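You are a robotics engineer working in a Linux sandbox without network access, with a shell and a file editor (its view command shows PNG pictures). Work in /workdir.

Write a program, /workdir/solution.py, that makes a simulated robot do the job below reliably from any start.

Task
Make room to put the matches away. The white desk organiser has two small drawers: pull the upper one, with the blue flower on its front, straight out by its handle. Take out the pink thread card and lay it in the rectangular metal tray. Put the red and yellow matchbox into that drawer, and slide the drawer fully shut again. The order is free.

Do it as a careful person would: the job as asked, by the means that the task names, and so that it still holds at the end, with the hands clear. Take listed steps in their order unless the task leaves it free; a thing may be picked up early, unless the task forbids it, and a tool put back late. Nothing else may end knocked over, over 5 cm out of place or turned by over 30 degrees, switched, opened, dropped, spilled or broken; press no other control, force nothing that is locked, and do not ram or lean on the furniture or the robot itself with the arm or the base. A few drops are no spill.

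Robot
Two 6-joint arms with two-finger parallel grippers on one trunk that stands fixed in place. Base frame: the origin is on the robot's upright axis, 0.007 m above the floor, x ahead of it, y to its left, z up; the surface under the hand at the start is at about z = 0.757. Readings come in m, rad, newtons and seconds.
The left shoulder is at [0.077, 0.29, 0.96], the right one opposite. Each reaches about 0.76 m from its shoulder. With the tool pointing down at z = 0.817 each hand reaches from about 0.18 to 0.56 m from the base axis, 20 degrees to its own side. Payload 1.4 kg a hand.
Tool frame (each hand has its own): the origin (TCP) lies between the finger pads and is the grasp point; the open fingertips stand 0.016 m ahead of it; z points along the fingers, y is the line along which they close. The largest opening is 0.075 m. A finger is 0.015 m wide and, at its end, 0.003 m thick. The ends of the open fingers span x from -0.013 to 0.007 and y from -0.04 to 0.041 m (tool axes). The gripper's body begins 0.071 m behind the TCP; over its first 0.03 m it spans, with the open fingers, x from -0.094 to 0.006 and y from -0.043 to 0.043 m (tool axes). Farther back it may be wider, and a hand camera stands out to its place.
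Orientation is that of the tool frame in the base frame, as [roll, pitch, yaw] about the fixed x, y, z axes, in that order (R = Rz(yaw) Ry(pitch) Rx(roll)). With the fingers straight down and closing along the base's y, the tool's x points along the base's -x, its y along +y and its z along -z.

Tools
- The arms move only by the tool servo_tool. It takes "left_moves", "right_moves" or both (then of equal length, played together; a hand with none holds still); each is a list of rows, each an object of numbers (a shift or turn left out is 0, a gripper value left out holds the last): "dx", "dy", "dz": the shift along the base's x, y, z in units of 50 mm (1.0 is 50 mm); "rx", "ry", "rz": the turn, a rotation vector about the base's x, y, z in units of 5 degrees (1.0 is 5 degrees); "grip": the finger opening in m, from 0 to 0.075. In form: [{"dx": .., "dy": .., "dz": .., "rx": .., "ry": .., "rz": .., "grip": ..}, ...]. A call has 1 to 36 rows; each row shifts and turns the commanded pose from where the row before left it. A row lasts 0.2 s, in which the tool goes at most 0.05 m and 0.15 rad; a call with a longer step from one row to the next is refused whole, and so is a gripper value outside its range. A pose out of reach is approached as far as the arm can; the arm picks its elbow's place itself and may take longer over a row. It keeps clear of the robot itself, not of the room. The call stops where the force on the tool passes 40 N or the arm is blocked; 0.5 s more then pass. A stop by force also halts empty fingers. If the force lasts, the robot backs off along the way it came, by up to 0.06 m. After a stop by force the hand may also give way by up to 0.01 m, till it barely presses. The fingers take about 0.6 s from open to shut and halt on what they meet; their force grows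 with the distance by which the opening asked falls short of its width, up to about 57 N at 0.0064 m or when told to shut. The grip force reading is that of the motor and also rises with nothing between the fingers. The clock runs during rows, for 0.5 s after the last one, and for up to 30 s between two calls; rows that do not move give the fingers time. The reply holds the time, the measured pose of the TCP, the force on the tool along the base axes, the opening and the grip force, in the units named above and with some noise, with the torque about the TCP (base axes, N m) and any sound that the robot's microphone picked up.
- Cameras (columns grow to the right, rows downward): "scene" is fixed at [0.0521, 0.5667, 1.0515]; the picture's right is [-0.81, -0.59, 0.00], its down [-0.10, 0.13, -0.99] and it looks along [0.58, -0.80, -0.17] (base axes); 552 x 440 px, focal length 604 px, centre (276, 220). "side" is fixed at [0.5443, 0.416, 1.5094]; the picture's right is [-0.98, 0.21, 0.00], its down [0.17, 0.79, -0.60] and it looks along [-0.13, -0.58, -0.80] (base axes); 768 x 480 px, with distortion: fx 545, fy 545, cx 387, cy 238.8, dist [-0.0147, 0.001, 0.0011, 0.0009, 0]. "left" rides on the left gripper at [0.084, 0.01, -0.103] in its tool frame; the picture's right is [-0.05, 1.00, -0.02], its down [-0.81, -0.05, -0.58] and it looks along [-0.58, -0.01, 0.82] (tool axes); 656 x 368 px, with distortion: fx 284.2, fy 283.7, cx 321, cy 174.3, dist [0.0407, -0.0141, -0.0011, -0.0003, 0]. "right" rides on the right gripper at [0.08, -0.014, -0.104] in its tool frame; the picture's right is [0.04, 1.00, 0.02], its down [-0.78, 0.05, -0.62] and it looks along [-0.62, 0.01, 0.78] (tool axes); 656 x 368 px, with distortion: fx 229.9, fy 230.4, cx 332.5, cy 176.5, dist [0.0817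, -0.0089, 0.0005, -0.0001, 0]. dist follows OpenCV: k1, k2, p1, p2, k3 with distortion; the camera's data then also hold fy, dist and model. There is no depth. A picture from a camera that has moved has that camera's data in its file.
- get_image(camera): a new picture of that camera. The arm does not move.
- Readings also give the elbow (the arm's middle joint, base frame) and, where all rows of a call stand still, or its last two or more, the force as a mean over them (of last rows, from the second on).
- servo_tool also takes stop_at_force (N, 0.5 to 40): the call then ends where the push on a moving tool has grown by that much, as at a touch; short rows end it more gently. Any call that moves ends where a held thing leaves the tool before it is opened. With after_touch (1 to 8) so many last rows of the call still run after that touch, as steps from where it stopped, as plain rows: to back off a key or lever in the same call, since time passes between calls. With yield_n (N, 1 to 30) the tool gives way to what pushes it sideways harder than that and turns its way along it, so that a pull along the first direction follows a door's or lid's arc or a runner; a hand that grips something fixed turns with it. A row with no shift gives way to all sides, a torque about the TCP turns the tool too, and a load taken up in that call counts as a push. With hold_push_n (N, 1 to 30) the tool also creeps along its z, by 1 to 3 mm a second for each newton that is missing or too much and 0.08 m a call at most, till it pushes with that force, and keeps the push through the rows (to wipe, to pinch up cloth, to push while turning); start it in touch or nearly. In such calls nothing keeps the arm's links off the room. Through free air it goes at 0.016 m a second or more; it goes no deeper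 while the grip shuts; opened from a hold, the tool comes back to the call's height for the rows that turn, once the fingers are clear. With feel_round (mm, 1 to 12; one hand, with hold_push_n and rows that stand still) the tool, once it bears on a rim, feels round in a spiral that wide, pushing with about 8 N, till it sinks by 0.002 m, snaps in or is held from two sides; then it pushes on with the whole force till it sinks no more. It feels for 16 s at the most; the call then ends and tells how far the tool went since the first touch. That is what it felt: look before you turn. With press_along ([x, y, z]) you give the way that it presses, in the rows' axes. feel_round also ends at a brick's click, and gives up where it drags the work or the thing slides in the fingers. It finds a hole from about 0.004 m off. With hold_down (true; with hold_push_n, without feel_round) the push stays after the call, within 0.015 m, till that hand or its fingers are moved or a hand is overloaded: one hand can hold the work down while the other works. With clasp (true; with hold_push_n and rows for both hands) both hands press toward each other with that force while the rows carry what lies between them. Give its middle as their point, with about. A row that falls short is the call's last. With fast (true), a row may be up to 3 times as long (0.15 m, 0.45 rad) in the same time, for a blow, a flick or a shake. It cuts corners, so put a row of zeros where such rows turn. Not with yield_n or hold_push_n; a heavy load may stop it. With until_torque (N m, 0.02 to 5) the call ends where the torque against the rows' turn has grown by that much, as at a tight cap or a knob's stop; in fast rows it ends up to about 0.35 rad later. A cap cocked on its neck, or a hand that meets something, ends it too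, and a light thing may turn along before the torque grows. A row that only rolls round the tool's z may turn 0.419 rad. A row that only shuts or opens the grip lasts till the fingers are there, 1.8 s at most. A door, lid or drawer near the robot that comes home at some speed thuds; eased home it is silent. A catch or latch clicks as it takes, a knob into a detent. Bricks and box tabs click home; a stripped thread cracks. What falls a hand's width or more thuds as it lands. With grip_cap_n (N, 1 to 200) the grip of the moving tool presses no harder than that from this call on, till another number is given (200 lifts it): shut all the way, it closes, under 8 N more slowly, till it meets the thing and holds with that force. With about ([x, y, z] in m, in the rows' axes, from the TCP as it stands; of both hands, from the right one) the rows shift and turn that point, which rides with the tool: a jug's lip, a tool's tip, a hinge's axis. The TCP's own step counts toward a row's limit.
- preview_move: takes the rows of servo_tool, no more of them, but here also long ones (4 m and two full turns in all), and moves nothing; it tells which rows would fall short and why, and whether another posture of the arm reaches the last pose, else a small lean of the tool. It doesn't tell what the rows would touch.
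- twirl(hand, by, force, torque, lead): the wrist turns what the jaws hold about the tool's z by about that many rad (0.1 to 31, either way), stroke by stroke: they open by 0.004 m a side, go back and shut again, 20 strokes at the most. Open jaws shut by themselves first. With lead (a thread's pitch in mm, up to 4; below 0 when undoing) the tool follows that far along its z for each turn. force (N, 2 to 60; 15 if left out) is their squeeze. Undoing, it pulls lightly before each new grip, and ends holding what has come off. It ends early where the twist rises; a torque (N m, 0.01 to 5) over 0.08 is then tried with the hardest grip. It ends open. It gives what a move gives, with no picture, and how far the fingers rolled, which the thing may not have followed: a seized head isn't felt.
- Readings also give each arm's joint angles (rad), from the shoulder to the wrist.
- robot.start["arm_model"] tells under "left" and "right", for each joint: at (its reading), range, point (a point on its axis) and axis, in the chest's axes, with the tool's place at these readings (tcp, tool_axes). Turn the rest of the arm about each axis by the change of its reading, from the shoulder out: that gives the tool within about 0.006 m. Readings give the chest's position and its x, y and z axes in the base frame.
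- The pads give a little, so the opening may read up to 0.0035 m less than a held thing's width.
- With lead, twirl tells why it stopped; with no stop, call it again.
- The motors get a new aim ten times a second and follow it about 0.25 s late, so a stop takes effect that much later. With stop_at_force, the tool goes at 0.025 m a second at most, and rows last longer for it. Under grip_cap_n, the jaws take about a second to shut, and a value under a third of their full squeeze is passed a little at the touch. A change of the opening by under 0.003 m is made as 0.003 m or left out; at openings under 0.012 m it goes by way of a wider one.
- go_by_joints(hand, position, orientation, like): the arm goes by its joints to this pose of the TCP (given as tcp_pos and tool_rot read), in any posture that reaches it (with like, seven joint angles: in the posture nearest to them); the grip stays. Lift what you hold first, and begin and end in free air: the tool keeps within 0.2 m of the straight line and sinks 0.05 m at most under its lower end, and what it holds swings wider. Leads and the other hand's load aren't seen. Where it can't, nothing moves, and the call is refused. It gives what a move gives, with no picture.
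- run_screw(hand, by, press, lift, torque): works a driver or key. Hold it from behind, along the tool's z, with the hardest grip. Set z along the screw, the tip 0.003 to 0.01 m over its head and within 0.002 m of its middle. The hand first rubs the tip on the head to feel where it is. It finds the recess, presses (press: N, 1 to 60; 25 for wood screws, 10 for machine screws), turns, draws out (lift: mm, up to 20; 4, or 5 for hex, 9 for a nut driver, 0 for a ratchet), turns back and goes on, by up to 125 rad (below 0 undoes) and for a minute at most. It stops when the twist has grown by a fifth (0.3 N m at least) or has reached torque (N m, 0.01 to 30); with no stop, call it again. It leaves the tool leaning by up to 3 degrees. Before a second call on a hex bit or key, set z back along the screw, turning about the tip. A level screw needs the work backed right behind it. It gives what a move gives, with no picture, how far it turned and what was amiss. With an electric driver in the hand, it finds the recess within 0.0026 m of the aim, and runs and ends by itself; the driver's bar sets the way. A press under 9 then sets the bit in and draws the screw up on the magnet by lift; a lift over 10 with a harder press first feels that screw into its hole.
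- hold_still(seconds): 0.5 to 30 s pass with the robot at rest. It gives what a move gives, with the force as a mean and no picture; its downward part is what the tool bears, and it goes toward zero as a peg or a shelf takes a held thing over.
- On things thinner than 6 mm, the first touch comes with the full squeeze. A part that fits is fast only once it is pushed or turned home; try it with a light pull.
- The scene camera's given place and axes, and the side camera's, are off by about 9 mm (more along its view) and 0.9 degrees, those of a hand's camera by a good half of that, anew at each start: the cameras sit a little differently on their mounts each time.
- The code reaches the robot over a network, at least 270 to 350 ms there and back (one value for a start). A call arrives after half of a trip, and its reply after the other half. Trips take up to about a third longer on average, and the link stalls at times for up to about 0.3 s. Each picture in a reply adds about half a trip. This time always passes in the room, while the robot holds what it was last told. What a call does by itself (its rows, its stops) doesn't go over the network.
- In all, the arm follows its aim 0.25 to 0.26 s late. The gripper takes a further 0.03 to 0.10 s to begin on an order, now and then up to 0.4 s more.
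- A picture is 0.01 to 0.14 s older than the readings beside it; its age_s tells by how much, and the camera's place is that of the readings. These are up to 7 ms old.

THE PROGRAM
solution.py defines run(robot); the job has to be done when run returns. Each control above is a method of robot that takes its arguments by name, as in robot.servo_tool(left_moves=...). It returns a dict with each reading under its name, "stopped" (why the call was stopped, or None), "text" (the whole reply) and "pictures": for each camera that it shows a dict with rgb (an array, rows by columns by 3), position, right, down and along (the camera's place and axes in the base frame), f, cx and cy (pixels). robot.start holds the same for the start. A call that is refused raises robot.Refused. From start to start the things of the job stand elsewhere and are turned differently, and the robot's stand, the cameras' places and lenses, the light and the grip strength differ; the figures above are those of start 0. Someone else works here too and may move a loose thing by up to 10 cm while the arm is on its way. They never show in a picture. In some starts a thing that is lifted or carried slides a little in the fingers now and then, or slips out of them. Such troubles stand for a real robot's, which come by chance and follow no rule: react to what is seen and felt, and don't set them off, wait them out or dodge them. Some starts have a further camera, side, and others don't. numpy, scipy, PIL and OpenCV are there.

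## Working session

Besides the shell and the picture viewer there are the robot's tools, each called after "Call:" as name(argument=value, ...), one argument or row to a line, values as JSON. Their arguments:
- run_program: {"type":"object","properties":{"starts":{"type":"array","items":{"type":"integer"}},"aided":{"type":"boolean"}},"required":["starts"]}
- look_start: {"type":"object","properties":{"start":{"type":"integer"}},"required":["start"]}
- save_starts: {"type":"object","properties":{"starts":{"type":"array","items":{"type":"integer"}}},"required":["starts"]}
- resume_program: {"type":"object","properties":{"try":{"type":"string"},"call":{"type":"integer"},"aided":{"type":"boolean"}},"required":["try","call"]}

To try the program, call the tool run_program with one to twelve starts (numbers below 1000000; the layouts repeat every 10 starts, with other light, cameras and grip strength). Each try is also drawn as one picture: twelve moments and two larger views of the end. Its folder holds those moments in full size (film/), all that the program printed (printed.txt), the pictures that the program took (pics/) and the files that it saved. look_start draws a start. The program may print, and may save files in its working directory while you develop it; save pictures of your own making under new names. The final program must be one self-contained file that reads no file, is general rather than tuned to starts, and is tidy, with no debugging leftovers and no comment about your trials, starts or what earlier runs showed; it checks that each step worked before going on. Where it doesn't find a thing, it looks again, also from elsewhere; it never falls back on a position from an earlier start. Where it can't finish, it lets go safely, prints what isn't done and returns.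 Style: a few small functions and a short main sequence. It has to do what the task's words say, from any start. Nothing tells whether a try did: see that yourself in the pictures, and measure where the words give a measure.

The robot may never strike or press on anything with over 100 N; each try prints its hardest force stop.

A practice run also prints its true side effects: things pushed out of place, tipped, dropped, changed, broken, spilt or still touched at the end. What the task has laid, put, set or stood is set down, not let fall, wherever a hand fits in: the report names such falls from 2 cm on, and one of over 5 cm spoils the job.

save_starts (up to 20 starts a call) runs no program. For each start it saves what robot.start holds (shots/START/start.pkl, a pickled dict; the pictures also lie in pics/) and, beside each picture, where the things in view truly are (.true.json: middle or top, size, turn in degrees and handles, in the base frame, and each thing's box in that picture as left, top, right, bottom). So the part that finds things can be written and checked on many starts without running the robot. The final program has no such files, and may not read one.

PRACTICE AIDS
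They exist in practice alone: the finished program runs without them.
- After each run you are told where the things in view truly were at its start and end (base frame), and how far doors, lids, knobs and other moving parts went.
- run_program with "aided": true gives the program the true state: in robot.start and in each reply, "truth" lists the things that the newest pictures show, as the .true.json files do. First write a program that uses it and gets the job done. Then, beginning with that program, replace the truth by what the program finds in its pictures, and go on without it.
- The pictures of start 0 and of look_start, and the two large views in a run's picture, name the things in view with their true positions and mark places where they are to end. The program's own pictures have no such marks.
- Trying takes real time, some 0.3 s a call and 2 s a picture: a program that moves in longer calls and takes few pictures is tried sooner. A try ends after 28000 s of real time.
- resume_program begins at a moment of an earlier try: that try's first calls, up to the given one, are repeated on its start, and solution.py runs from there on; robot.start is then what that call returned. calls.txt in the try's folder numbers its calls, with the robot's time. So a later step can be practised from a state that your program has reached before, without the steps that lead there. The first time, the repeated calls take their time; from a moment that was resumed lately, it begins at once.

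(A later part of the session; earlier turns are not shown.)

Call:
run_program(
  starts=[200,201,202,203,204,205,206,207,208,209],
)

```text
start 200: the program ran to its end; ended at 279 s after 148 calls; force stops 0; side effects: none; picture: runs/037_start200/film.png
truly, at the start (base frame, m): upper organiser drawer middle [0.665, 0.098, 0.821], slid to 0.0 (shut 0.0, open 0.085); pink thread card middle [0.657, 0.092, 0.82], turned -84.0 degrees; candle tray top [0.416, -0.21, 0.767], turned 1.0 degrees; matchbox middle [0.499, 0.013, 0.773], turned -62.0 degrees; cooling tray middle [0.416, -0.21, 0.771], turned 1.0 degrees; foil mould middle [0.414, 0.243, 0.766], turned -75.0 degrees; foil mould middle [0.359, 0.288, 0.766], turned 34.0 degrees; foil mould middle [0.453, 0.311, 0.766], turned -111.0 degrees; foil mould middle [0.507, 0.28, 0.766], turned 157.0 degrees; tabbed wick middle [0.56, 0.258, 0.764], turned 148.0 degrees; foil mould middle [0.515, 0.334, 0.766], turned 13.0 degrees; tabbed wick middle [0.573, 0.255, 0.766], turned -14.0 degrees; foil mould middle [0.445, 0.396, 0.766], turned -75.0 degrees; tabbed wick middle [0.568, 0.266, 0.764], turned 35.0 degrees; foil mould middle [0.488, 0.377, 0.766], turned 49.0 degrees; tabbed wick middle [0.565, 0.296, 0.773], turned -10.0 degrees
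truly, at the end (base frame, m): upper organiser drawer middle [0.668, 0.096, 0.821], slid to 0.0 (shut 0.0, open 0.085); pink thread card middle [0.42, -0.219, 0.773], turned -147.0 degrees; candle tray top [0.416, -0.211, 0.767], turned 1.0 degrees; matchbox middle [0.659, 0.099, 0.824], turned -8.0 degrees; sponge middle [0.285, -0.427, 0.779]; plastic wax scraper middle [0.361, -0.516, 0.77], turned 74.0 degrees; foil mould middle [0.414, 0.243, 0.766], turned -75.0 degrees; foil mould middle [0.453, 0.311, 0.766], turned -111.0 degrees; wax pellet tub middle [0.488, -0.509, 0.801], turned -96.0 degrees; crushed foil mould middle [0.388, -0.624, 0.769], turned -71.0 degrees; foil mould middle [0.515, 0.334, 0.766], turned 13.0 degrees; foil mould middle [0.507, 0.28, 0.766], turned 157.0 degrees; cooling tray middle [0.416, -0.211, 0.771], turned 1.0 degrees; tabbed wick middle [0.56, 0.328, 0.765], turned 19.0 degrees; tabbed wick middle [0.571, 0.312, 0.763], turned 89.0 degrees; tabbed wick middle [0.565, 0.296, 0.773], turned -10.0 degrees
truly, parts that move: upper organiser drawer slides from 0 (shut) to 85 (open) mm: 0 at the start, 0 to 82.6 on the way, 0 at the end; lower organiser drawer slides from 0 (shut) to 85 (open) mm: 0 at the start, 0 to 0 on the way, 0 at the end
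done

start 201: the program ran to its end; ended at 291 s after 156 calls; force stops 0; side effects: none; picture: runs/037_start201/film.png
truly, at the start (base frame, m): upper organiser drawer middle [0.626, 0.163, 0.826], slid to 0.0 (shut 0.0, open 0.085); pink thread card middle [0.619, 0.156, 0.825], turned -78.0 degrees; candle tray top [0.463, -0.059, 0.771], turned 1.0 degrees; matchbox middle [0.453, 0.159, 0.777], turned -131.0 degrees; foil mould middle [0.387, 0.298, 0.77], turned -64.0 degrees; foil mould middle [0.269, 0.313, 0.77], turned 95.0 degrees; foil mould middle [0.362, 0.359, 0.77], turned -124.0 degrees; foil mould middle [0.438, 0.337, 0.77], turned 137.0 degrees; tabbed wick middle [0.51, 0.302, 0.768], turned 153.0 degrees; foil mould middle [0.459, 0.374, 0.77], turned 18.0 degrees; tabbed wick middle [0.524, 0.3, 0.77], turned -9.0 degrees; cooling tray middle [0.463, -0.059, 0.775], turned 1.0 degrees; tabbed wick middle [0.518, 0.311, 0.768], turned 40.0 degrees; foil mould middle [0.384, 0.43, 0.77], turned -70.0 degrees; tabbed wick middle [0.512, 0.341, 0.777], turned -5.0 degrees; foil mould middle [0.428, 0.415, 0.77], turned 54.0 degrees
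truly, at the end (base frame, m): upper organiser drawer middle [0.628, 0.159, 0.826], slid to 0.0 (shut 0.0, open 0.085); pink thread card middle [0.46, -0.067, 0.777], turned -134.0 degrees; candle tray top [0.463, -0.059, 0.771], turned 1.0 degrees; matchbox middle [0.616, 0.162, 0.829], turned -92.0 degrees; sponge middle [0.296, -0.403, 0.783]; foil mould middle [0.269, 0.313, 0.77], turned 95.0 degrees; wax-filled foil mould middle [0.325, 0.459, 0.77], turned 92.0 degrees; foil mould middle [0.362, 0.359, 0.77], turned -124.0 degrees; plastic wax scraper middle [0.379, -0.486, 0.774], turned 79.0 degrees; steel spoon middle [0.243, 0.505, 0.772], turned -91.0 degrees; foil mould middle [0.384, 0.43, 0.77], turned -70.0 degrees; foil mould middle [0.363, 0.476, 0.77], turned 127.0 degrees; foil mould middle [0.387, 0.298, 0.77], turned -64.0 degrees; foil mould middle [0.428, 0.415, 0.77], turned 54.0 degrees; foil mould middle [0.417, 0.455, 0.77], turned -88.0 degrees; foil mould middle [0.379, 0.522, 0.77], turned 144.0 degrees
truly, parts that move: upper organiser drawer slides from 0 (shut) to 85 (open) mm: 0 at the start, 0 to 82.6 on the way, 0 at the end; lower organiser drawer slides from 0 (shut) to 85 (open) mm: 0 at the start, 0 to 0 on the way, 0 at the end
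done

start 202: the program ran to its end; ended at 257 s after 127 calls; force stops 0; side effects: none; picture: runs/037_start202/film.png
truly, at the start (base frame, m): upper organiser drawer middle [0.626, 0.283, 0.817], slid to 0.0 (shut 0.0, open 0.085); pink thread card middle [0.62, 0.275, 0.816], turned -72.0 degrees; candle tray top [0.342, -0.023, 0.762], turned 135.0 degrees; matchbox middle [0.423, 0.167, 0.768], turned 161.0 degrees; upper organiser drawer top [0.632, 0.283, 0.808], turned -84.0 degrees; cooling tray middle [0.342, -0.023, 0.766], turned 135.0 degrees; foil mould middle [0.276, 0.354, 0.762], turned 52.0 degrees; foil mould middle [0.378, 0.366, 0.762], turned -70.0 degrees; foil mould middle [0.327, 0.443, 0.762], turned -162.0 degrees; foil mould middle [0.422, 0.431, 0.762], turned 146.0 degrees; tabbed wick middle [0.485, 0.417, 0.76], turned 160.0 degrees; tabbed wick middle [0.498, 0.417, 0.761], turned -2.0 degrees; foil mould middle [0.426, 0.482, 0.762], turned 25.0 degrees; tabbed wick middle [0.491, 0.427, 0.76], turned 47.0 degrees; tabbed wick middle [0.482, 0.456, 0.768], turned 2.0 degrees; tabbed wick middle [0.485, 0.472, 0.759], turned 101.0 degrees
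truly, at the end (base frame, m): upper organiser drawer middle [0.625, 0.279, 0.817], slid to 0.0 (shut 0.0, open 0.085); pink thread card middle [0.35, -0.036, 0.768], turned -141.0 degrees; candle tray top [0.343, -0.024, 0.762], turned 135.0 degrees; matchbox middle [0.617, 0.278, 0.82], turned -177.0 degrees; foil mould middle [0.276, 0.354, 0.762], turned 52.0 degrees; foil mould middle [0.327, 0.443, 0.762], turned -162.0 degrees; foil mould middle [0.378, 0.366, 0.762], turned -70.0 degrees; sponge middle [0.357, -0.309, 0.775]; wax-filled foil mould middle [0.282, 0.55, 0.761], turned 99.0 degrees; foil mould middle [0.422, 0.431, 0.762], turned 146.0 degrees; foil mould middle [0.426, 0.482, 0.762], turned 25.0 degrees; plastic wax scraper middle [0.45, -0.381, 0.765], turned 86.0 degrees; tabbed wick middle [0.485, 0.417, 0.76], turned 160.0 degrees; tabbed wick middle [0.482, 0.456, 0.768], turned 2.0 degrees; tabbed wick middle [0.491, 0.427, 0.76], turned 47.0 degrees; tabbed wick middle [0.498, 0.417, 0.761], turned -2.0 degrees
truly, parts that move: upper organiser drawer slides from 0 (shut) to 85 (open) mm: 0 at the start, 0 to 81 on the way, 0 at the end; lower organiser drawer slides from 0 (shut) to 85 (open) mm: 0 at the start, 0 to 0 on the way, 0 at the end
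done

start 203: the program ran to its end; ended at 257 s after 138 calls; force stops 0; side effects: none; picture: runs/037_start203/film.png
truly, at the start (base frame, m): upper organiser drawer middle [0.65, 0.144, 0.828], slid to 0.0 (shut 0.0, open 0.085); pink thread card middle [0.643, 0.136, 0.827], turned -74.0 degrees; candle tray top [0.486, -0.186, 0.774], turned 168.0 degrees; matchbox middle [0.295, -0.037, 0.78], turned -29.0 degrees; foil mould middle [0.358, 0.276, 0.773], turned 45.0 degrees; foil mould middle [0.461, 0.247, 0.773], turned -106.0 degrees; cooling tray middle [0.486, -0.186, 0.778], turned 168.0 degrees; foil mould middle [0.425, 0.325, 0.773], turned -94.0 degrees; foil mould middle [0.477, 0.313, 0.773], turned 113.0 degrees; tabbed wick middle [0.535, 0.291, 0.771], turned 155.0 degrees; foil mould middle [0.481, 0.36, 0.773], turned 20.0 degrees; foil mould middle [0.404, 0.414, 0.773], turned -68.0 degrees; tabbed wick middle [0.548, 0.289, 0.773], turned -7.0 degrees; flower snow globe middle [0.641, 0.139, 0.919], turned -86.0 degrees; wax-filled foil mould middle [0.344, 0.441, 0.773], turned 94.0 degrees; tabbed wick middle [0.541, 0.299, 0.771], turned 42.0 degrees
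truly, at the end (base frame, m): upper organiser drawer middle [0.652, 0.142, 0.828], slid to 0.0 (shut 0.0, open 0.085); pink thread card middle [0.488, -0.192, 0.78], turned -139.0 degrees; candle tray top [0.486, -0.186, 0.774], turned 168.0 degrees; matchbox middle [0.644, 0.144, 0.831], turned 3.0 degrees; sponge middle [0.345, -0.422, 0.786]; wax-filled foil mould middle [0.344, 0.441, 0.773], turned 94.0 degrees; steel spoon middle [0.26, 0.484, 0.775], turned -89.0 degrees; foil mould middle [0.425, 0.325, 0.773], turned -94.0 degrees; plastic wax scraper middle [0.431, -0.502, 0.777], turned 81.0 degrees; foil mould middle [0.449, 0.4, 0.773], turned 56.0 degrees; foil mould middle [0.481, 0.36, 0.773], turned 20.0 degrees; foil mould middle [0.477, 0.313, 0.773], turned 113.0 degrees; foil mould middle [0.461, 0.247, 0.773], turned -106.0 degrees; wax pan middle [0.309, 0.699, 0.864], turned 105.0 degrees; crushed foil mould middle [0.47, -0.605, 0.776], turned -64.0 degrees; wax pellet tub middle [0.555, -0.479, 0.807], turned -89.0 degrees
truly, parts that move: upper organiser drawer slides from 0 (shut) to 85 (open) mm: 0 at the start, 0 to 84.4 on the way, 0 at the end; lower organiser drawer slides from 0 (shut) to 85 (open) mm: 0 at the start, 0 to 0 on the way, 0 at the end
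done

start 204: the program ran to its end; ended at 300 s after 150 calls; force stops 0; side effects: none; picture: runs/037_start204/film.png
truly, at the start (base frame, m): upper organiser drawer middle [0.632, 0.221, 0.823], slid to 0.0 (shut 0.0, open 0.085); pink thread card middle [0.625, 0.214, 0.822], turned -74.0 degrees; candle tray top [0.439, -0.071, 0.768], turned -135.0 degrees; matchbox middle [0.445, 0.17, 0.774], turned -166.0 degrees; cooling tray middle [0.439, -0.071, 0.772], turned -135.0 degrees; foil mould middle [0.313, 0.365, 0.767], turned 70.0 degrees; foil mould middle [0.408, 0.329, 0.767], turned -80.0 degrees; foil mould middle [0.383, 0.408, 0.767], turned -110.0 degrees; foil mould middle [0.428, 0.392, 0.767], turned 142.0 degrees; flower snow globe middle [0.623, 0.217, 0.914], turned -86.0 degrees; sponge middle [0.353, -0.359, 0.781]; tabbed wick middle [0.503, 0.363, 0.766], turned 159.0 degrees; tabbed wick middle [0.516, 0.363, 0.767], turned -4.0 degrees; foil mould middle [0.446, 0.43, 0.767], turned 23.0 degrees; tabbed wick middle [0.509, 0.373, 0.766], turned 45.0 degrees; foil mould middle [0.366, 0.479, 0.767], turned -65.0 degrees
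truly, at the end (base frame, m): upper organiser drawer middle [0.632, 0.22, 0.823], slid to 0.0 (shut 0.0, open 0.085); pink thread card middle [0.446, -0.081, 0.774], turned -135.0 degrees; candle tray top [0.44, -0.072, 0.768], turned -135.0 degrees; matchbox middle [0.622, 0.219, 0.826], turned -177.0 degrees; foil mould middle [0.313, 0.365, 0.767], turned 70.0 degrees; wax-filled foil mould middle [0.305, 0.503, 0.767], turned 97.0 degrees; sponge middle [0.353, -0.359, 0.781]; foil mould middle [0.383, 0.408, 0.767], turned -110.0 degrees; foil mould middle [0.366, 0.479, 0.767], turned -65.0 degrees; foil mould middle [0.408, 0.329, 0.767], turned -80.0 degrees; foil mould middle [0.34, 0.524, 0.767], turned 133.0 degrees; foil mould middle [0.428, 0.392, 0.767], turned 142.0 degrees; foil mould middle [0.411, 0.468, 0.767], turned 60.0 degrees; foil mould middle [0.397, 0.507, 0.767], turned -83.0 degrees; foil mould middle [0.446, 0.43, 0.767], turned 23.0 degrees; foil mould middle [0.386, 0.547, 0.767], turned -131.0 degrees
truly, parts that move: upper organiser drawer slides from 0 (shut) to 85 (open) mm: 0 at the start, 0 to 84.7 on the way, 0 at the end; lower organiser drawer slides from 0 (shut) to 85 (open) mm: 0 at the start, 0 to 0 on the way, 0 at the end
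done

start 205: the program ran to its end; ended at 270 s after 146 calls; force stops 0; side effects: none; picture: runs/037_start205/film.png
truly, at the start (base frame, m): upper organiser drawer middle [0.644, 0.191, 0.816], slid to 0.0 (shut 0.0, open 0.085); pink thread card middle [0.637, 0.185, 0.816], turned -82.0 degrees; candle tray top [0.302, -0.053, 0.762], turned -173.0 degrees; matchbox middle [0.313, 0.181, 0.768], turned -176.0 degrees; cooling tray middle [0.302, -0.053, 0.766], turned -173.0 degrees; foil mould middle [0.297, 0.321, 0.761], turned 5.0 degrees; foil mould middle [0.379, 0.336, 0.761], turned -53.0 degrees; foil mould middle [0.406, 0.383, 0.761], turned -69.0 degrees; foil mould middle [0.467, 0.371, 0.761], turned 111.0 degrees; foil mould middle [0.4, 0.465, 0.761], turned -80.0 degrees; wax-filled foil mould middle [0.348, 0.503, 0.761], turned 91.0 degrees; foil mould middle [0.481, 0.415, 0.761], turned 17.0 degrees; foil mould middle [0.451, 0.457, 0.761], turned 53.0 degrees; tabbed wick middle [0.53, 0.342, 0.759], turned 152.0 degrees; tabbed wick middle [0.544, 0.34, 0.761], turned -10.0 degrees; tabbed wick middle [0.538, 0.351, 0.759], turned 39.0 degrees
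truly, at the end (base frame, m): upper organiser drawer middle [0.644, 0.19, 0.816], slid to 0.0 (shut 0.0, open 0.085); pink thread card middle [0.323, -0.057, 0.768], turned -143.0 degrees; candle tray top [0.303, -0.053, 0.762], turned -173.0 degrees; matchbox middle [0.637, 0.191, 0.82], turned 175.0 degrees; sponge middle [0.302, -0.359, 0.774]; foil mould middle [0.297, 0.321, 0.761], turned 5.0 degrees; plastic wax scraper middle [0.384, -0.443, 0.765], turned 78.0 degrees; foil mould middle [0.379, 0.336, 0.761], turned -53.0 degrees; wax-filled foil mould middle [0.348, 0.503, 0.761], turned 91.0 degrees; foil mould middle [0.406, 0.383, 0.761], turned -69.0 degrees; foil mould middle [0.4, 0.465, 0.761], turned -80.0 degrees; foil mould middle [0.386, 0.519, 0.761], turned 126.0 degrees; crushed foil mould middle [0.418, -0.549, 0.765], turned -67.0 degrees; foil mould middle [0.451, 0.457, 0.761], turned 53.0 degrees; foil mould middle [0.467, 0.371, 0.761], turned 111.0 degrees; foil mould middle [0.44, 0.497, 0.761], turned -89.0 degrees
truly, parts that move: upper organiser drawer slides from 0 (shut) to 85 (open) mm: 0 at the start, 0 to 83.8 on the way, 0 at the end; lower organiser drawer slides from 0 (shut) to 85 (open) mm: 0 at the start, 0 to 0 on the way, 0 at the end
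done

start 206: the program ran to its end; ended at 271 s after 143 calls; force stops 0; side effects: none; picture: runs/037_start206/film.png
truly, at the start (base frame, m): upper organiser drawer middle [0.623, 0.213, 0.813], slid to 0.0 (shut 0.0, open 0.085); pink thread card middle [0.616, 0.206, 0.812], turned -73.0 degrees; candle tray top [0.428, -0.037, 0.758], turned -21.0 degrees; matchbox middle [0.318, 0.17, 0.764], turned 79.0 degrees; cooling tray middle [0.428, -0.037, 0.762], turned -21.0 degrees; foil mould middle [0.396, 0.309, 0.758], turned -60.0 degrees; foil mould middle [0.277, 0.359, 0.758], turned 57.0 degrees; foil mould middle [0.349, 0.38, 0.758], turned -166.0 degrees; foil mould middle [0.415, 0.386, 0.758], turned 142.0 degrees; flower snow globe middle [0.614, 0.208, 0.904], turned -85.0 degrees; tabbed wick middle [0.491, 0.358, 0.756], turned 159.0 degrees; tabbed wick middle [0.504, 0.357, 0.757], turned -4.0 degrees; foil mould middle [0.347, 0.453, 0.758], turned -64.0 degrees; foil mould middle [0.433, 0.424, 0.758], turned 23.0 degrees; tabbed wick middle [0.497, 0.367, 0.756], turned 45.0 degrees; super glue tube middle [0.599, 0.373, 0.909], turned 2.0 degrees
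truly, at the end (base frame, m): upper organiser drawer middle [0.623, 0.212, 0.813], slid to 0.0 (shut 0.0, open 0.085); pink thread card middle [0.433, -0.045, 0.764], turned -132.0 degrees; candle tray top [0.428, -0.037, 0.758], turned -21.0 degrees; matchbox middle [0.615, 0.211, 0.816], turned 94.0 degrees; foil mould middle [0.277, 0.359, 0.758], turned 57.0 degrees; sponge middle [0.342, -0.365, 0.771]; foil mould middle [0.349, 0.38, 0.758], turned -166.0 degrees; foil mould middle [0.347, 0.453, 0.758], turned -64.0 degrees; foil mould middle [0.396, 0.309, 0.758], turned -60.0 degrees; foil mould middle [0.415, 0.386, 0.758], turned 142.0 degrees; foil mould middle [0.399, 0.462, 0.758], turned 60.0 degrees; plastic wax scraper middle [0.432, -0.439, 0.761], turned 84.0 degrees; foil mould middle [0.433, 0.424, 0.758], turned 23.0 degrees; tabbed wick middle [0.479, 0.427, 0.756], turned 29.0 degrees; tabbed wick middle [0.492, 0.413, 0.755], turned 99.0 degrees; tabbed wick middle [0.489, 0.396, 0.764], turned 1.0 degrees
truly, parts that move: upper organiser drawer slides from 0 (shut) to 85 (open) mm: 0 at the start, 0 to 85 on the way, 0 at the end; lower organiser drawer slides from 0 (shut) to 85 (open) mm: 0 at the start, 0 to 0 on the way, 0 at the end
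done

start 207: the program ran to its end; ended at 252 s after 127 calls; force stops 0; side effects: none; picture: runs/037_start207/film.png
truly, at the start (base frame, m): upper organiser drawer middle [0.661, 0.172, 0.829], slid to 0.0 (shut 0.0, open 0.085); pink thread card middle [0.654, 0.165, 0.828], turned -77.0 degrees; candle tray top [0.356, -0.064, 0.775], turned -96.0 degrees; matchbox middle [0.38, 0.19, 0.781], turned -19.0 degrees; cooling tray middle [0.356, -0.064, 0.779], turned -96.0 degrees; foil mould middle [0.313, 0.325, 0.774], turned 26.0 degrees; foil mould middle [0.392, 0.329, 0.774], turned -101.0 degrees; foil mould middle [0.466, 0.305, 0.774], turned -149.0 degrees; foil mould middle [0.464, 0.347, 0.774], turned 138.0 degrees; foil mould middle [0.414, 0.395, 0.774], turned -66.0 degrees; tabbed wick middle [0.537, 0.314, 0.772], turned 155.0 degrees; foil mould middle [0.484, 0.384, 0.774], turned 20.0 degrees; tabbed wick middle [0.551, 0.313, 0.774], turned -8.0 degrees; foil mould middle [0.452, 0.425, 0.774], turned 56.0 degrees; tabbed wick middle [0.544, 0.323, 0.772], turned 41.0 degrees; wax-filled foil mould middle [0.348, 0.465, 0.774], turned 93.0 degrees
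truly, at the end (base frame, m): upper organiser drawer middle [0.661, 0.169, 0.829], slid to 0.0 (shut 0.0, open 0.085); pink thread card middle [0.358, -0.069, 0.781], turned -141.0 degrees; candle tray top [0.356, -0.065, 0.775], turned -96.0 degrees; matchbox middle [0.652, 0.17, 0.832], turned -2.0 degrees; sponge middle [0.344, -0.397, 0.787]; foil mould middle [0.313, 0.325, 0.774], turned 26.0 degrees; wax-filled foil mould middle [0.348, 0.465, 0.774], turned 93.0 degrees; steel spoon middle [0.264, 0.509, 0.776], turned -89.0 degrees; foil mould middle [0.392, 0.329, 0.774], turned -101.0 degrees; plastic wax scraper middle [0.43, -0.478, 0.778], turned 81.0 degrees; foil mould middle [0.414, 0.395, 0.774], turned -66.0 degrees; foil mould middle [0.464, 0.347, 0.774], turned 138.0 degrees; foil mould middle [0.466, 0.305, 0.774], turned -149.0 degrees; foil mould middle [0.484, 0.384, 0.774], turned 20.0 degrees; crushed foil mould middle [0.469, -0.581, 0.777], turned -64.0 degrees; wax pellet tub middle [0.555, -0.455, 0.809], turned -89.0 degrees
truly, parts that move: upper organiser drawer slides from 0 (shut) to 85 (open) mm: 0 at the start, 0 to 83.3 on the way, 0 at the end; lower organiser drawer slides from 0 (shut) to 85 (open) mm: 0 at the start, 0 to 0 on the way, 0 at the end
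done

start 208: the program ran to its end; ended at 295 s after 154 calls; force stops 0; side effects: none; picture: runs/037_start208/film.png
truly, at the start (base frame, m): upper organiser drawer middle [0.6, 0.236, 0.824], slid to 0.0 (shut 0.0, open 0.085); pink thread card middle [0.594, 0.228, 0.823], turned -74.0 degrees; candle tray top [0.323, -0.059, 0.77], turned -150.0 degrees; matchbox middle [0.363, 0.219, 0.776], turned -65.0 degrees; cooling tray middle [0.323, -0.059, 0.774], turned -150.0 degrees; foil mould middle [0.357, 0.332, 0.769], turned -85.0 degrees; foil mould middle [0.329, 0.384, 0.769], turned -136.0 degrees; foil mould middle [0.253, 0.382, 0.769], turned 24.0 degrees; foil mould middle [0.398, 0.385, 0.769], turned 169.0 degrees; foil mould middle [0.31, 0.455, 0.769], turned -60.0 degrees; flower snow globe middle [0.591, 0.231, 0.916], turned -86.0 degrees; tabbed wick middle [0.468, 0.385, 0.767], turned 159.0 degrees; tabbed wick middle [0.482, 0.384, 0.769], turned -3.0 degrees; foil mould middle [0.41, 0.451, 0.769], turned 24.0 degrees; tabbed wick middle [0.474, 0.394, 0.767], turned 46.0 degrees; super glue tube middle [0.576, 0.402, 0.92], turned 3.0 degrees
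truly, at the end (base frame, m): upper organiser drawer middle [0.6, 0.231, 0.824], slid to 0.0 (shut 0.0, open 0.085); pink thread card middle [0.332, -0.072, 0.776], turned -142.0 degrees; candle tray top [0.323, -0.06, 0.77], turned -150.0 degrees; matchbox middle [0.59, 0.23, 0.827], turned 5.0 degrees; foil mould middle [0.253, 0.382, 0.769], turned 24.0 degrees; foil mould middle [0.329, 0.384, 0.769], turned -136.0 degrees; foil mould middle [0.31, 0.455, 0.769], turned -60.0 degrees; sponge middle [0.328, -0.339, 0.782]; foil mould middle [0.357, 0.332, 0.769], turned -85.0 degrees; foil mould middle [0.398, 0.385, 0.769], turned 169.0 degrees; plastic wax scraper middle [0.419, -0.413, 0.773], turned 85.0 degrees; foil mould middle [0.41, 0.451, 0.769], turned 24.0 degrees; steel spoon middle [0.181, 0.559, 0.771], turned -85.0 degrees; tabbed wick middle [0.468, 0.385, 0.767], turned 159.0 degrees; crushed foil mould middle [0.466, -0.513, 0.772], turned -60.0 degrees; foil mould middle [0.416, 0.541, 0.77], turned 15.0 degrees
truly, parts that move: upper organiser drawer slides from 0 (shut) to 85 (open) mm: 0 at the start, 0 to 82.9 on the way, 0 at the end; lower organiser drawer slides from 0 (shut) to 85 (open) mm: 0 at the start, 0 to 0 on the way, 0 at the end
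done

start 209: the program ran to its end; ended at 264 s after 135 calls; force stops 0; side effects: none; picture: runs/037_start209/film.png
truly, at the start (base frame, m): upper organiser drawer middle [0.67, 0.213, 0.815], slid to 0.0 (shut 0.0, open 0.085); pink thread card middle [0.663, 0.205, 0.815], turned -77.0 degrees; candle tray top [0.484, 0.058, 0.761], turned -128.0 degrees; matchbox middle [0.32, 0.188, 0.767], turned 106.0 degrees; foil mould middle [0.343, 0.364, 0.76], turned 102.0 degrees; foil mould middle [0.407, 0.36, 0.76], turned -84.0 degrees; foil mould middle [0.465, 0.319, 0.76], turned -114.0 degrees; cooling tray middle [0.484, 0.058, 0.765], turned -128.0 degrees; foil mould middle [0.399, 0.45, 0.76], turned -26.0 degrees; foil mould middle [0.471, 0.392, 0.76], turned 138.0 degrees; wax-filled foil mould middle [0.355, 0.51, 0.76], turned 93.0 degrees; foil mould middle [0.492, 0.429, 0.76], turned 19.0 degrees; foil mould middle [0.459, 0.469, 0.76], turned 56.0 degrees; tabbed wick middle [0.544, 0.358, 0.758], turned 155.0 degrees; foil mould middle [0.392, 0.529, 0.76], turned 129.0 degrees; tabbed wick middle [0.558, 0.357, 0.76], turned -8.0 degrees
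truly, at the end (base frame, m): upper organiser drawer middle [0.672, 0.21, 0.815], slid to 0.0 (shut 0.0, open 0.085); pink thread card middle [0.483, 0.052, 0.767], turned -120.0 degrees; candle tray top [0.484, 0.058, 0.761], turned -128.0 degrees; matchbox middle [0.708, 0.191, 0.819], turned 179.0 degrees; foil mould middle [0.343, 0.364, 0.76], turned 102.0 degrees; sponge middle [0.348, -0.353, 0.773]; foil mould middle [0.407, 0.36, 0.76], turned -84.0 degrees; wax-filled foil mould middle [0.355, 0.51, 0.76], turned 93.0 degrees; foil mould middle [0.399, 0.45, 0.76], turned -26.0 degrees; steel spoon middle [0.271, 0.555, 0.762], turned -89.0 degrees; plastic wax scraper middle [0.433, -0.433, 0.764], turned 80.0 degrees; foil mould middle [0.392, 0.529, 0.76], turned 129.0 degrees; foil mould middle [0.471, 0.392, 0.76], turned 138.0 degrees; foil mould middle [0.465, 0.319, 0.76], turned -114.0 degrees; foil mould middle [0.459, 0.469, 0.76], turned 56.0 degrees; foil mould middle [0.447, 0.509, 0.76], turned -87.0 degrees
truly, parts that move: upper organiser drawer slides from 0 (shut) to 85 (open) mm: 0 at the start, 0 to 83.6 on the way, 0 at the end; lower organiser drawer slides from 0 (shut) to 85 (open) mm: 0 at the start, 0 to 0 on the way, 0 at the end
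done
```

View /workdir/runs/037_start209/film.png

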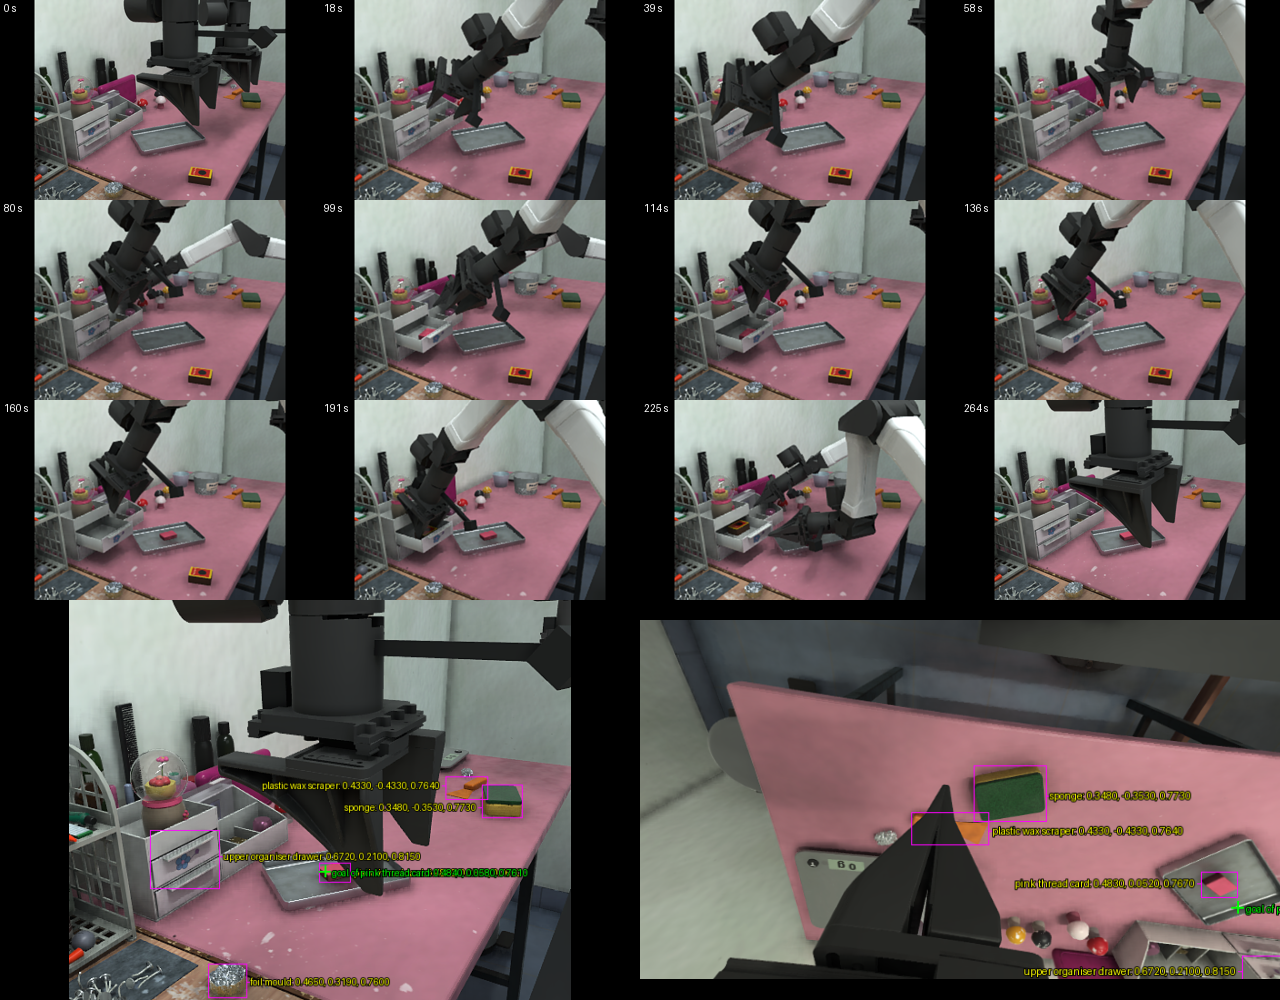

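```bash
cd /workdir && for d in runs/037_*; do echo -n "$d: "; awk '{c=substr($4,1,1); printf "%s", c}' $d/calls.txt; echo " $(ls $d/pics/*.png | wc -l)"; done; ls runs/037_start209/pics | tr '\n' ' '
```

```text
runs/037_start200: ssggsgsgsgsgsgsgsgsgssgsgsgsgssgpsgssssspssssssssgsgssssssssssssssssgssgssgpsgssssspsgssssssgssgsgssgssgpsgssssspsssssssgssgsgsssssssssssssgssgssgss 39
runs/037_start201: ssggsgsgsgsgsgsgsgsgssgsgsgsgssgpsgssgsgpsgssssspssssssssgsgssssssssssssssssgssgssgpsgssssspsgssssssgssgsgssgssgpsgssssspsssssssgssgsgsssssssssssssgssgssgss 42
runs/037_start202: ssggsgsgsgsgsgsgsgsgssgsgsgsgsgssssssssssssssssgssgssgpsgssssspsgssssssgssgsgssgssgpsgssssspsssssssgssgsgsssssssssssssgssgssgss 36
runs/037_start203: ssggsgsgsgsgsgsgsgsgssgsgsgsgsgsgssssssssssssssssgssgssgpsgssssspsgssssssgssgsgssgssgppppppppppsgssssspsssssssgssgsgsssssssssssssgssgssgss 37
runs/037_start204: ssggsgsgsgsgsgsgsgsgssgsgsgsgsgssgpsgssssspssssssssgsgssssssssssssssssgssgssgpsgssssspsgssssssgssgsgssgssgpsgssssspsssssssgssgsgsssssssssssssgssgssgss 40
runs/037_start205: ssggsgsgsgsgsgsgsgsgsgssgsgsgsgsgsgsgsgsgssssssssssssssssgssgssgpsgssssspsgssssssgssgsgssgssgppppppppppsgssssspsssssssgssgsgsssssssssssssgssgssgss 41
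runs/037_start206: ssggsgsgsgsgsgsgsgsgssgsgsgsgsgssssssssssssssssgssgssgpsgssssspsgssssssgssgsgssgssgpppppppsgsgssgsgpsgssssspsssssssgssgsgsssssssssssssgssgssgss 40
runs/037_start207: ssggsgsgsgsgsgsgsgsgssgsgsgsgsgssssssssssssssssgssgssgpsgssssspsgssssssgssgsgssgssgpsgssssspsssssssgssgsgsssssssssssssgssgssgss 36
runs/037_start208: ssggsgsgsgsgsgsgsgsgssgsgsgsgsgssssssssssssssssgssgssgpsgssssssgssgpsgsssssssgssgpsgssssspsgssssssgssgsgssgssgpsgssssspsssssssgssgsgsssssssssssssgssgssgss 42
runs/037_start209: ssggsgsgsgsgsgsgsgsgssgsgsgsgsgsgsgsgsgssssssssssssssssgssgssgpsgssssspsgssssssgssgsgssgssgpsgssssspsssssssgssgsgsssssssssssssgssgssgss 40
000_left.json 000_left.png 000_right.json 000_right.png 000_scene.json 000_scene.png 000_side.json 000_side.png 004_left.json 004_left.png 005_left.json 005_left.png 008_left.json 008_left.png 010_left.json 010_left.png 012_left.json 012_left.png 015_left.json 015_left.png 018_right.json 018_right.png 020_right.json 020_right.png 023_right.json 023_right.png 025_right.json 025_right.png 029_left.json 029_left.png 032_left.json 032_left.png 034_left.json 034_left.png 037_left.json 037_left.png 039_left.json 039_left.png 042_left.json 042_left.png 044_left.json 044_left.png 047_left.json 047_left.png 049_left.json 049_left.png 072_left.json 072_left.png 076_left.json 076_left.png 080_left.json 080_left.png 083_left.json 083_left.png 093_left.json 093_left.png 101_left.json 101_left.png 105_left.json 105_left.png 107_left.json 107_left.png 111_left.json 111_left.png 114_left.json 114_left.png 118_left.json 118_left.png 134_left.json 134_left.png 138_left.json 138_left.png 140_left.json 140_left.png 157_left.json 157_left.png 161_left.json 161_left.png 164_left.json 164_left.png 
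```

```bash
cd /workdir && cat > mont.py <<'E'
import sys,glob,cv2,numpy as np
out=sys.argv[1]; ims=[]
for spec in sys.argv[2:]:
    d,a,b=spec.split(':')
    fs=[f for f in sorted(glob.glob(f'runs/{d}/pics/*.png')) if '000_' not in f][int(a):int(b) or None]
    for f in fs:
        im=cv2.resize(cv2.imread(f),(437,245)); cv2.putText(im,d[4:]+' '+f.split('/')[-1][:-4],(4,14),0,.45,(0,255,255),1); ims.append(im)
while len(ims)%4: ims.append(0*ims[0])
cv2.imwrite(out,np.vstack([np.hstack(ims[i:i+4]) for i in range(0,len(ims),4)]))
E
python3 mont.py m_208.png 037_start208:16:28 037_start209:-8:-4; sed -n 50,90p runs/037_start208/calls.txt | tr '\n' ';'
```

```text
50 102.1 s servo_tool;51 102.3 s get_image;52 103.8 s servo_tool;53 107.3 s servo_tool;54 107.6 s get_image;55 108.4 s preview_move;56 111.5 s servo_tool;57 111.8 s get_image;58 114.0 s servo_tool;59 115.4 s servo_tool;60 116.7 s servo_tool;61 119.1 s servo_tool;62 121.8 s servo_tool;63 126.1 s servo_tool;64 126.5 s get_image;65 128.6 s servo_tool;66 132.1 s servo_tool;67 132.4 s get_image;68 133.2 s preview_move;69 136.1 s servo_tool;70 136.3 s get_image;71 138.6 s servo_tool;72 140.0 s servo_tool;73 141.2 s servo_tool;74 143.6 s servo_tool;75 145.0 s servo_tool;76 147.4 s servo_tool;77 151.1 s servo_tool;78 151.4 s get_image;79 153.2 s servo_tool;80 156.6 s servo_tool;81 156.9 s get_image;82 157.8 s preview_move;83 160.6 s servo_tool;84 160.9 s get_image;85 163.1 s servo_tool;86 164.5 s servo_tool;87 165.7 s servo_tool;88 168.5 s servo_tool;89 171.5 s servo_tool;90 171.9 s preview_move;
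```

View /workdir/m_208.png

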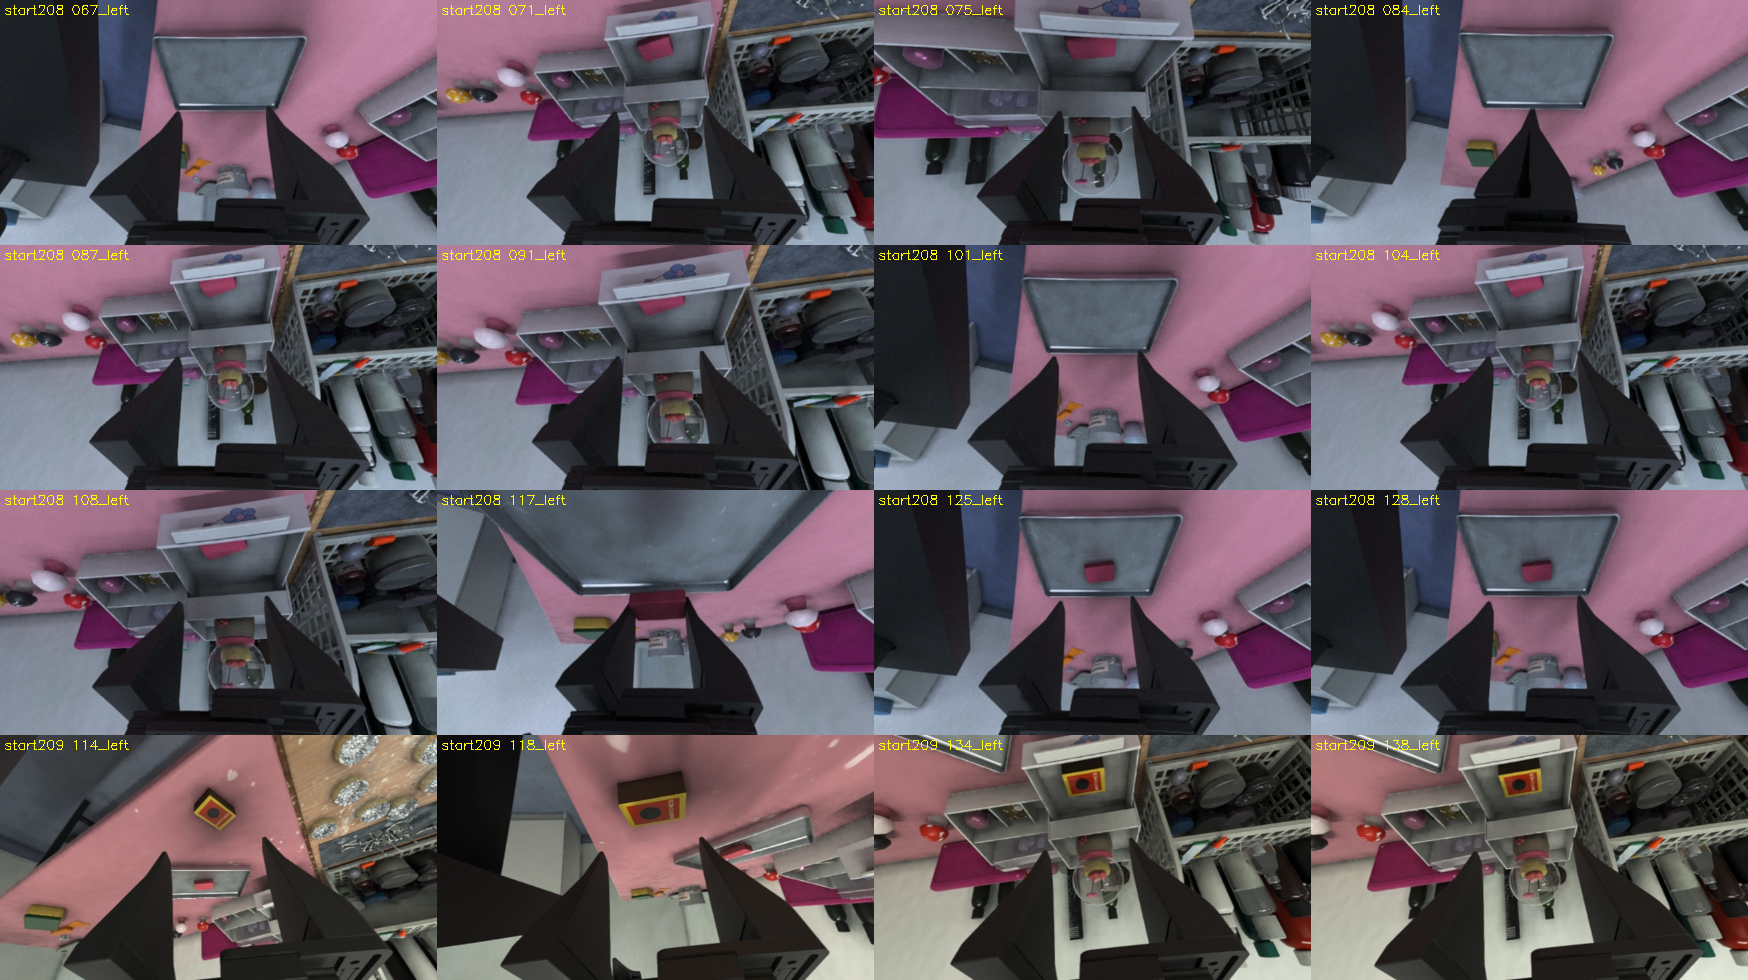

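```bash
cd /workdir && python3 mont.py m_201.png 037_start201:13:17 037_start206:23:27 && md5sum solution.py && cp solution.py old/solution_037.py
```

```text
329b74192ecacb0e824fa2d767cb4ea8  solution.py
```

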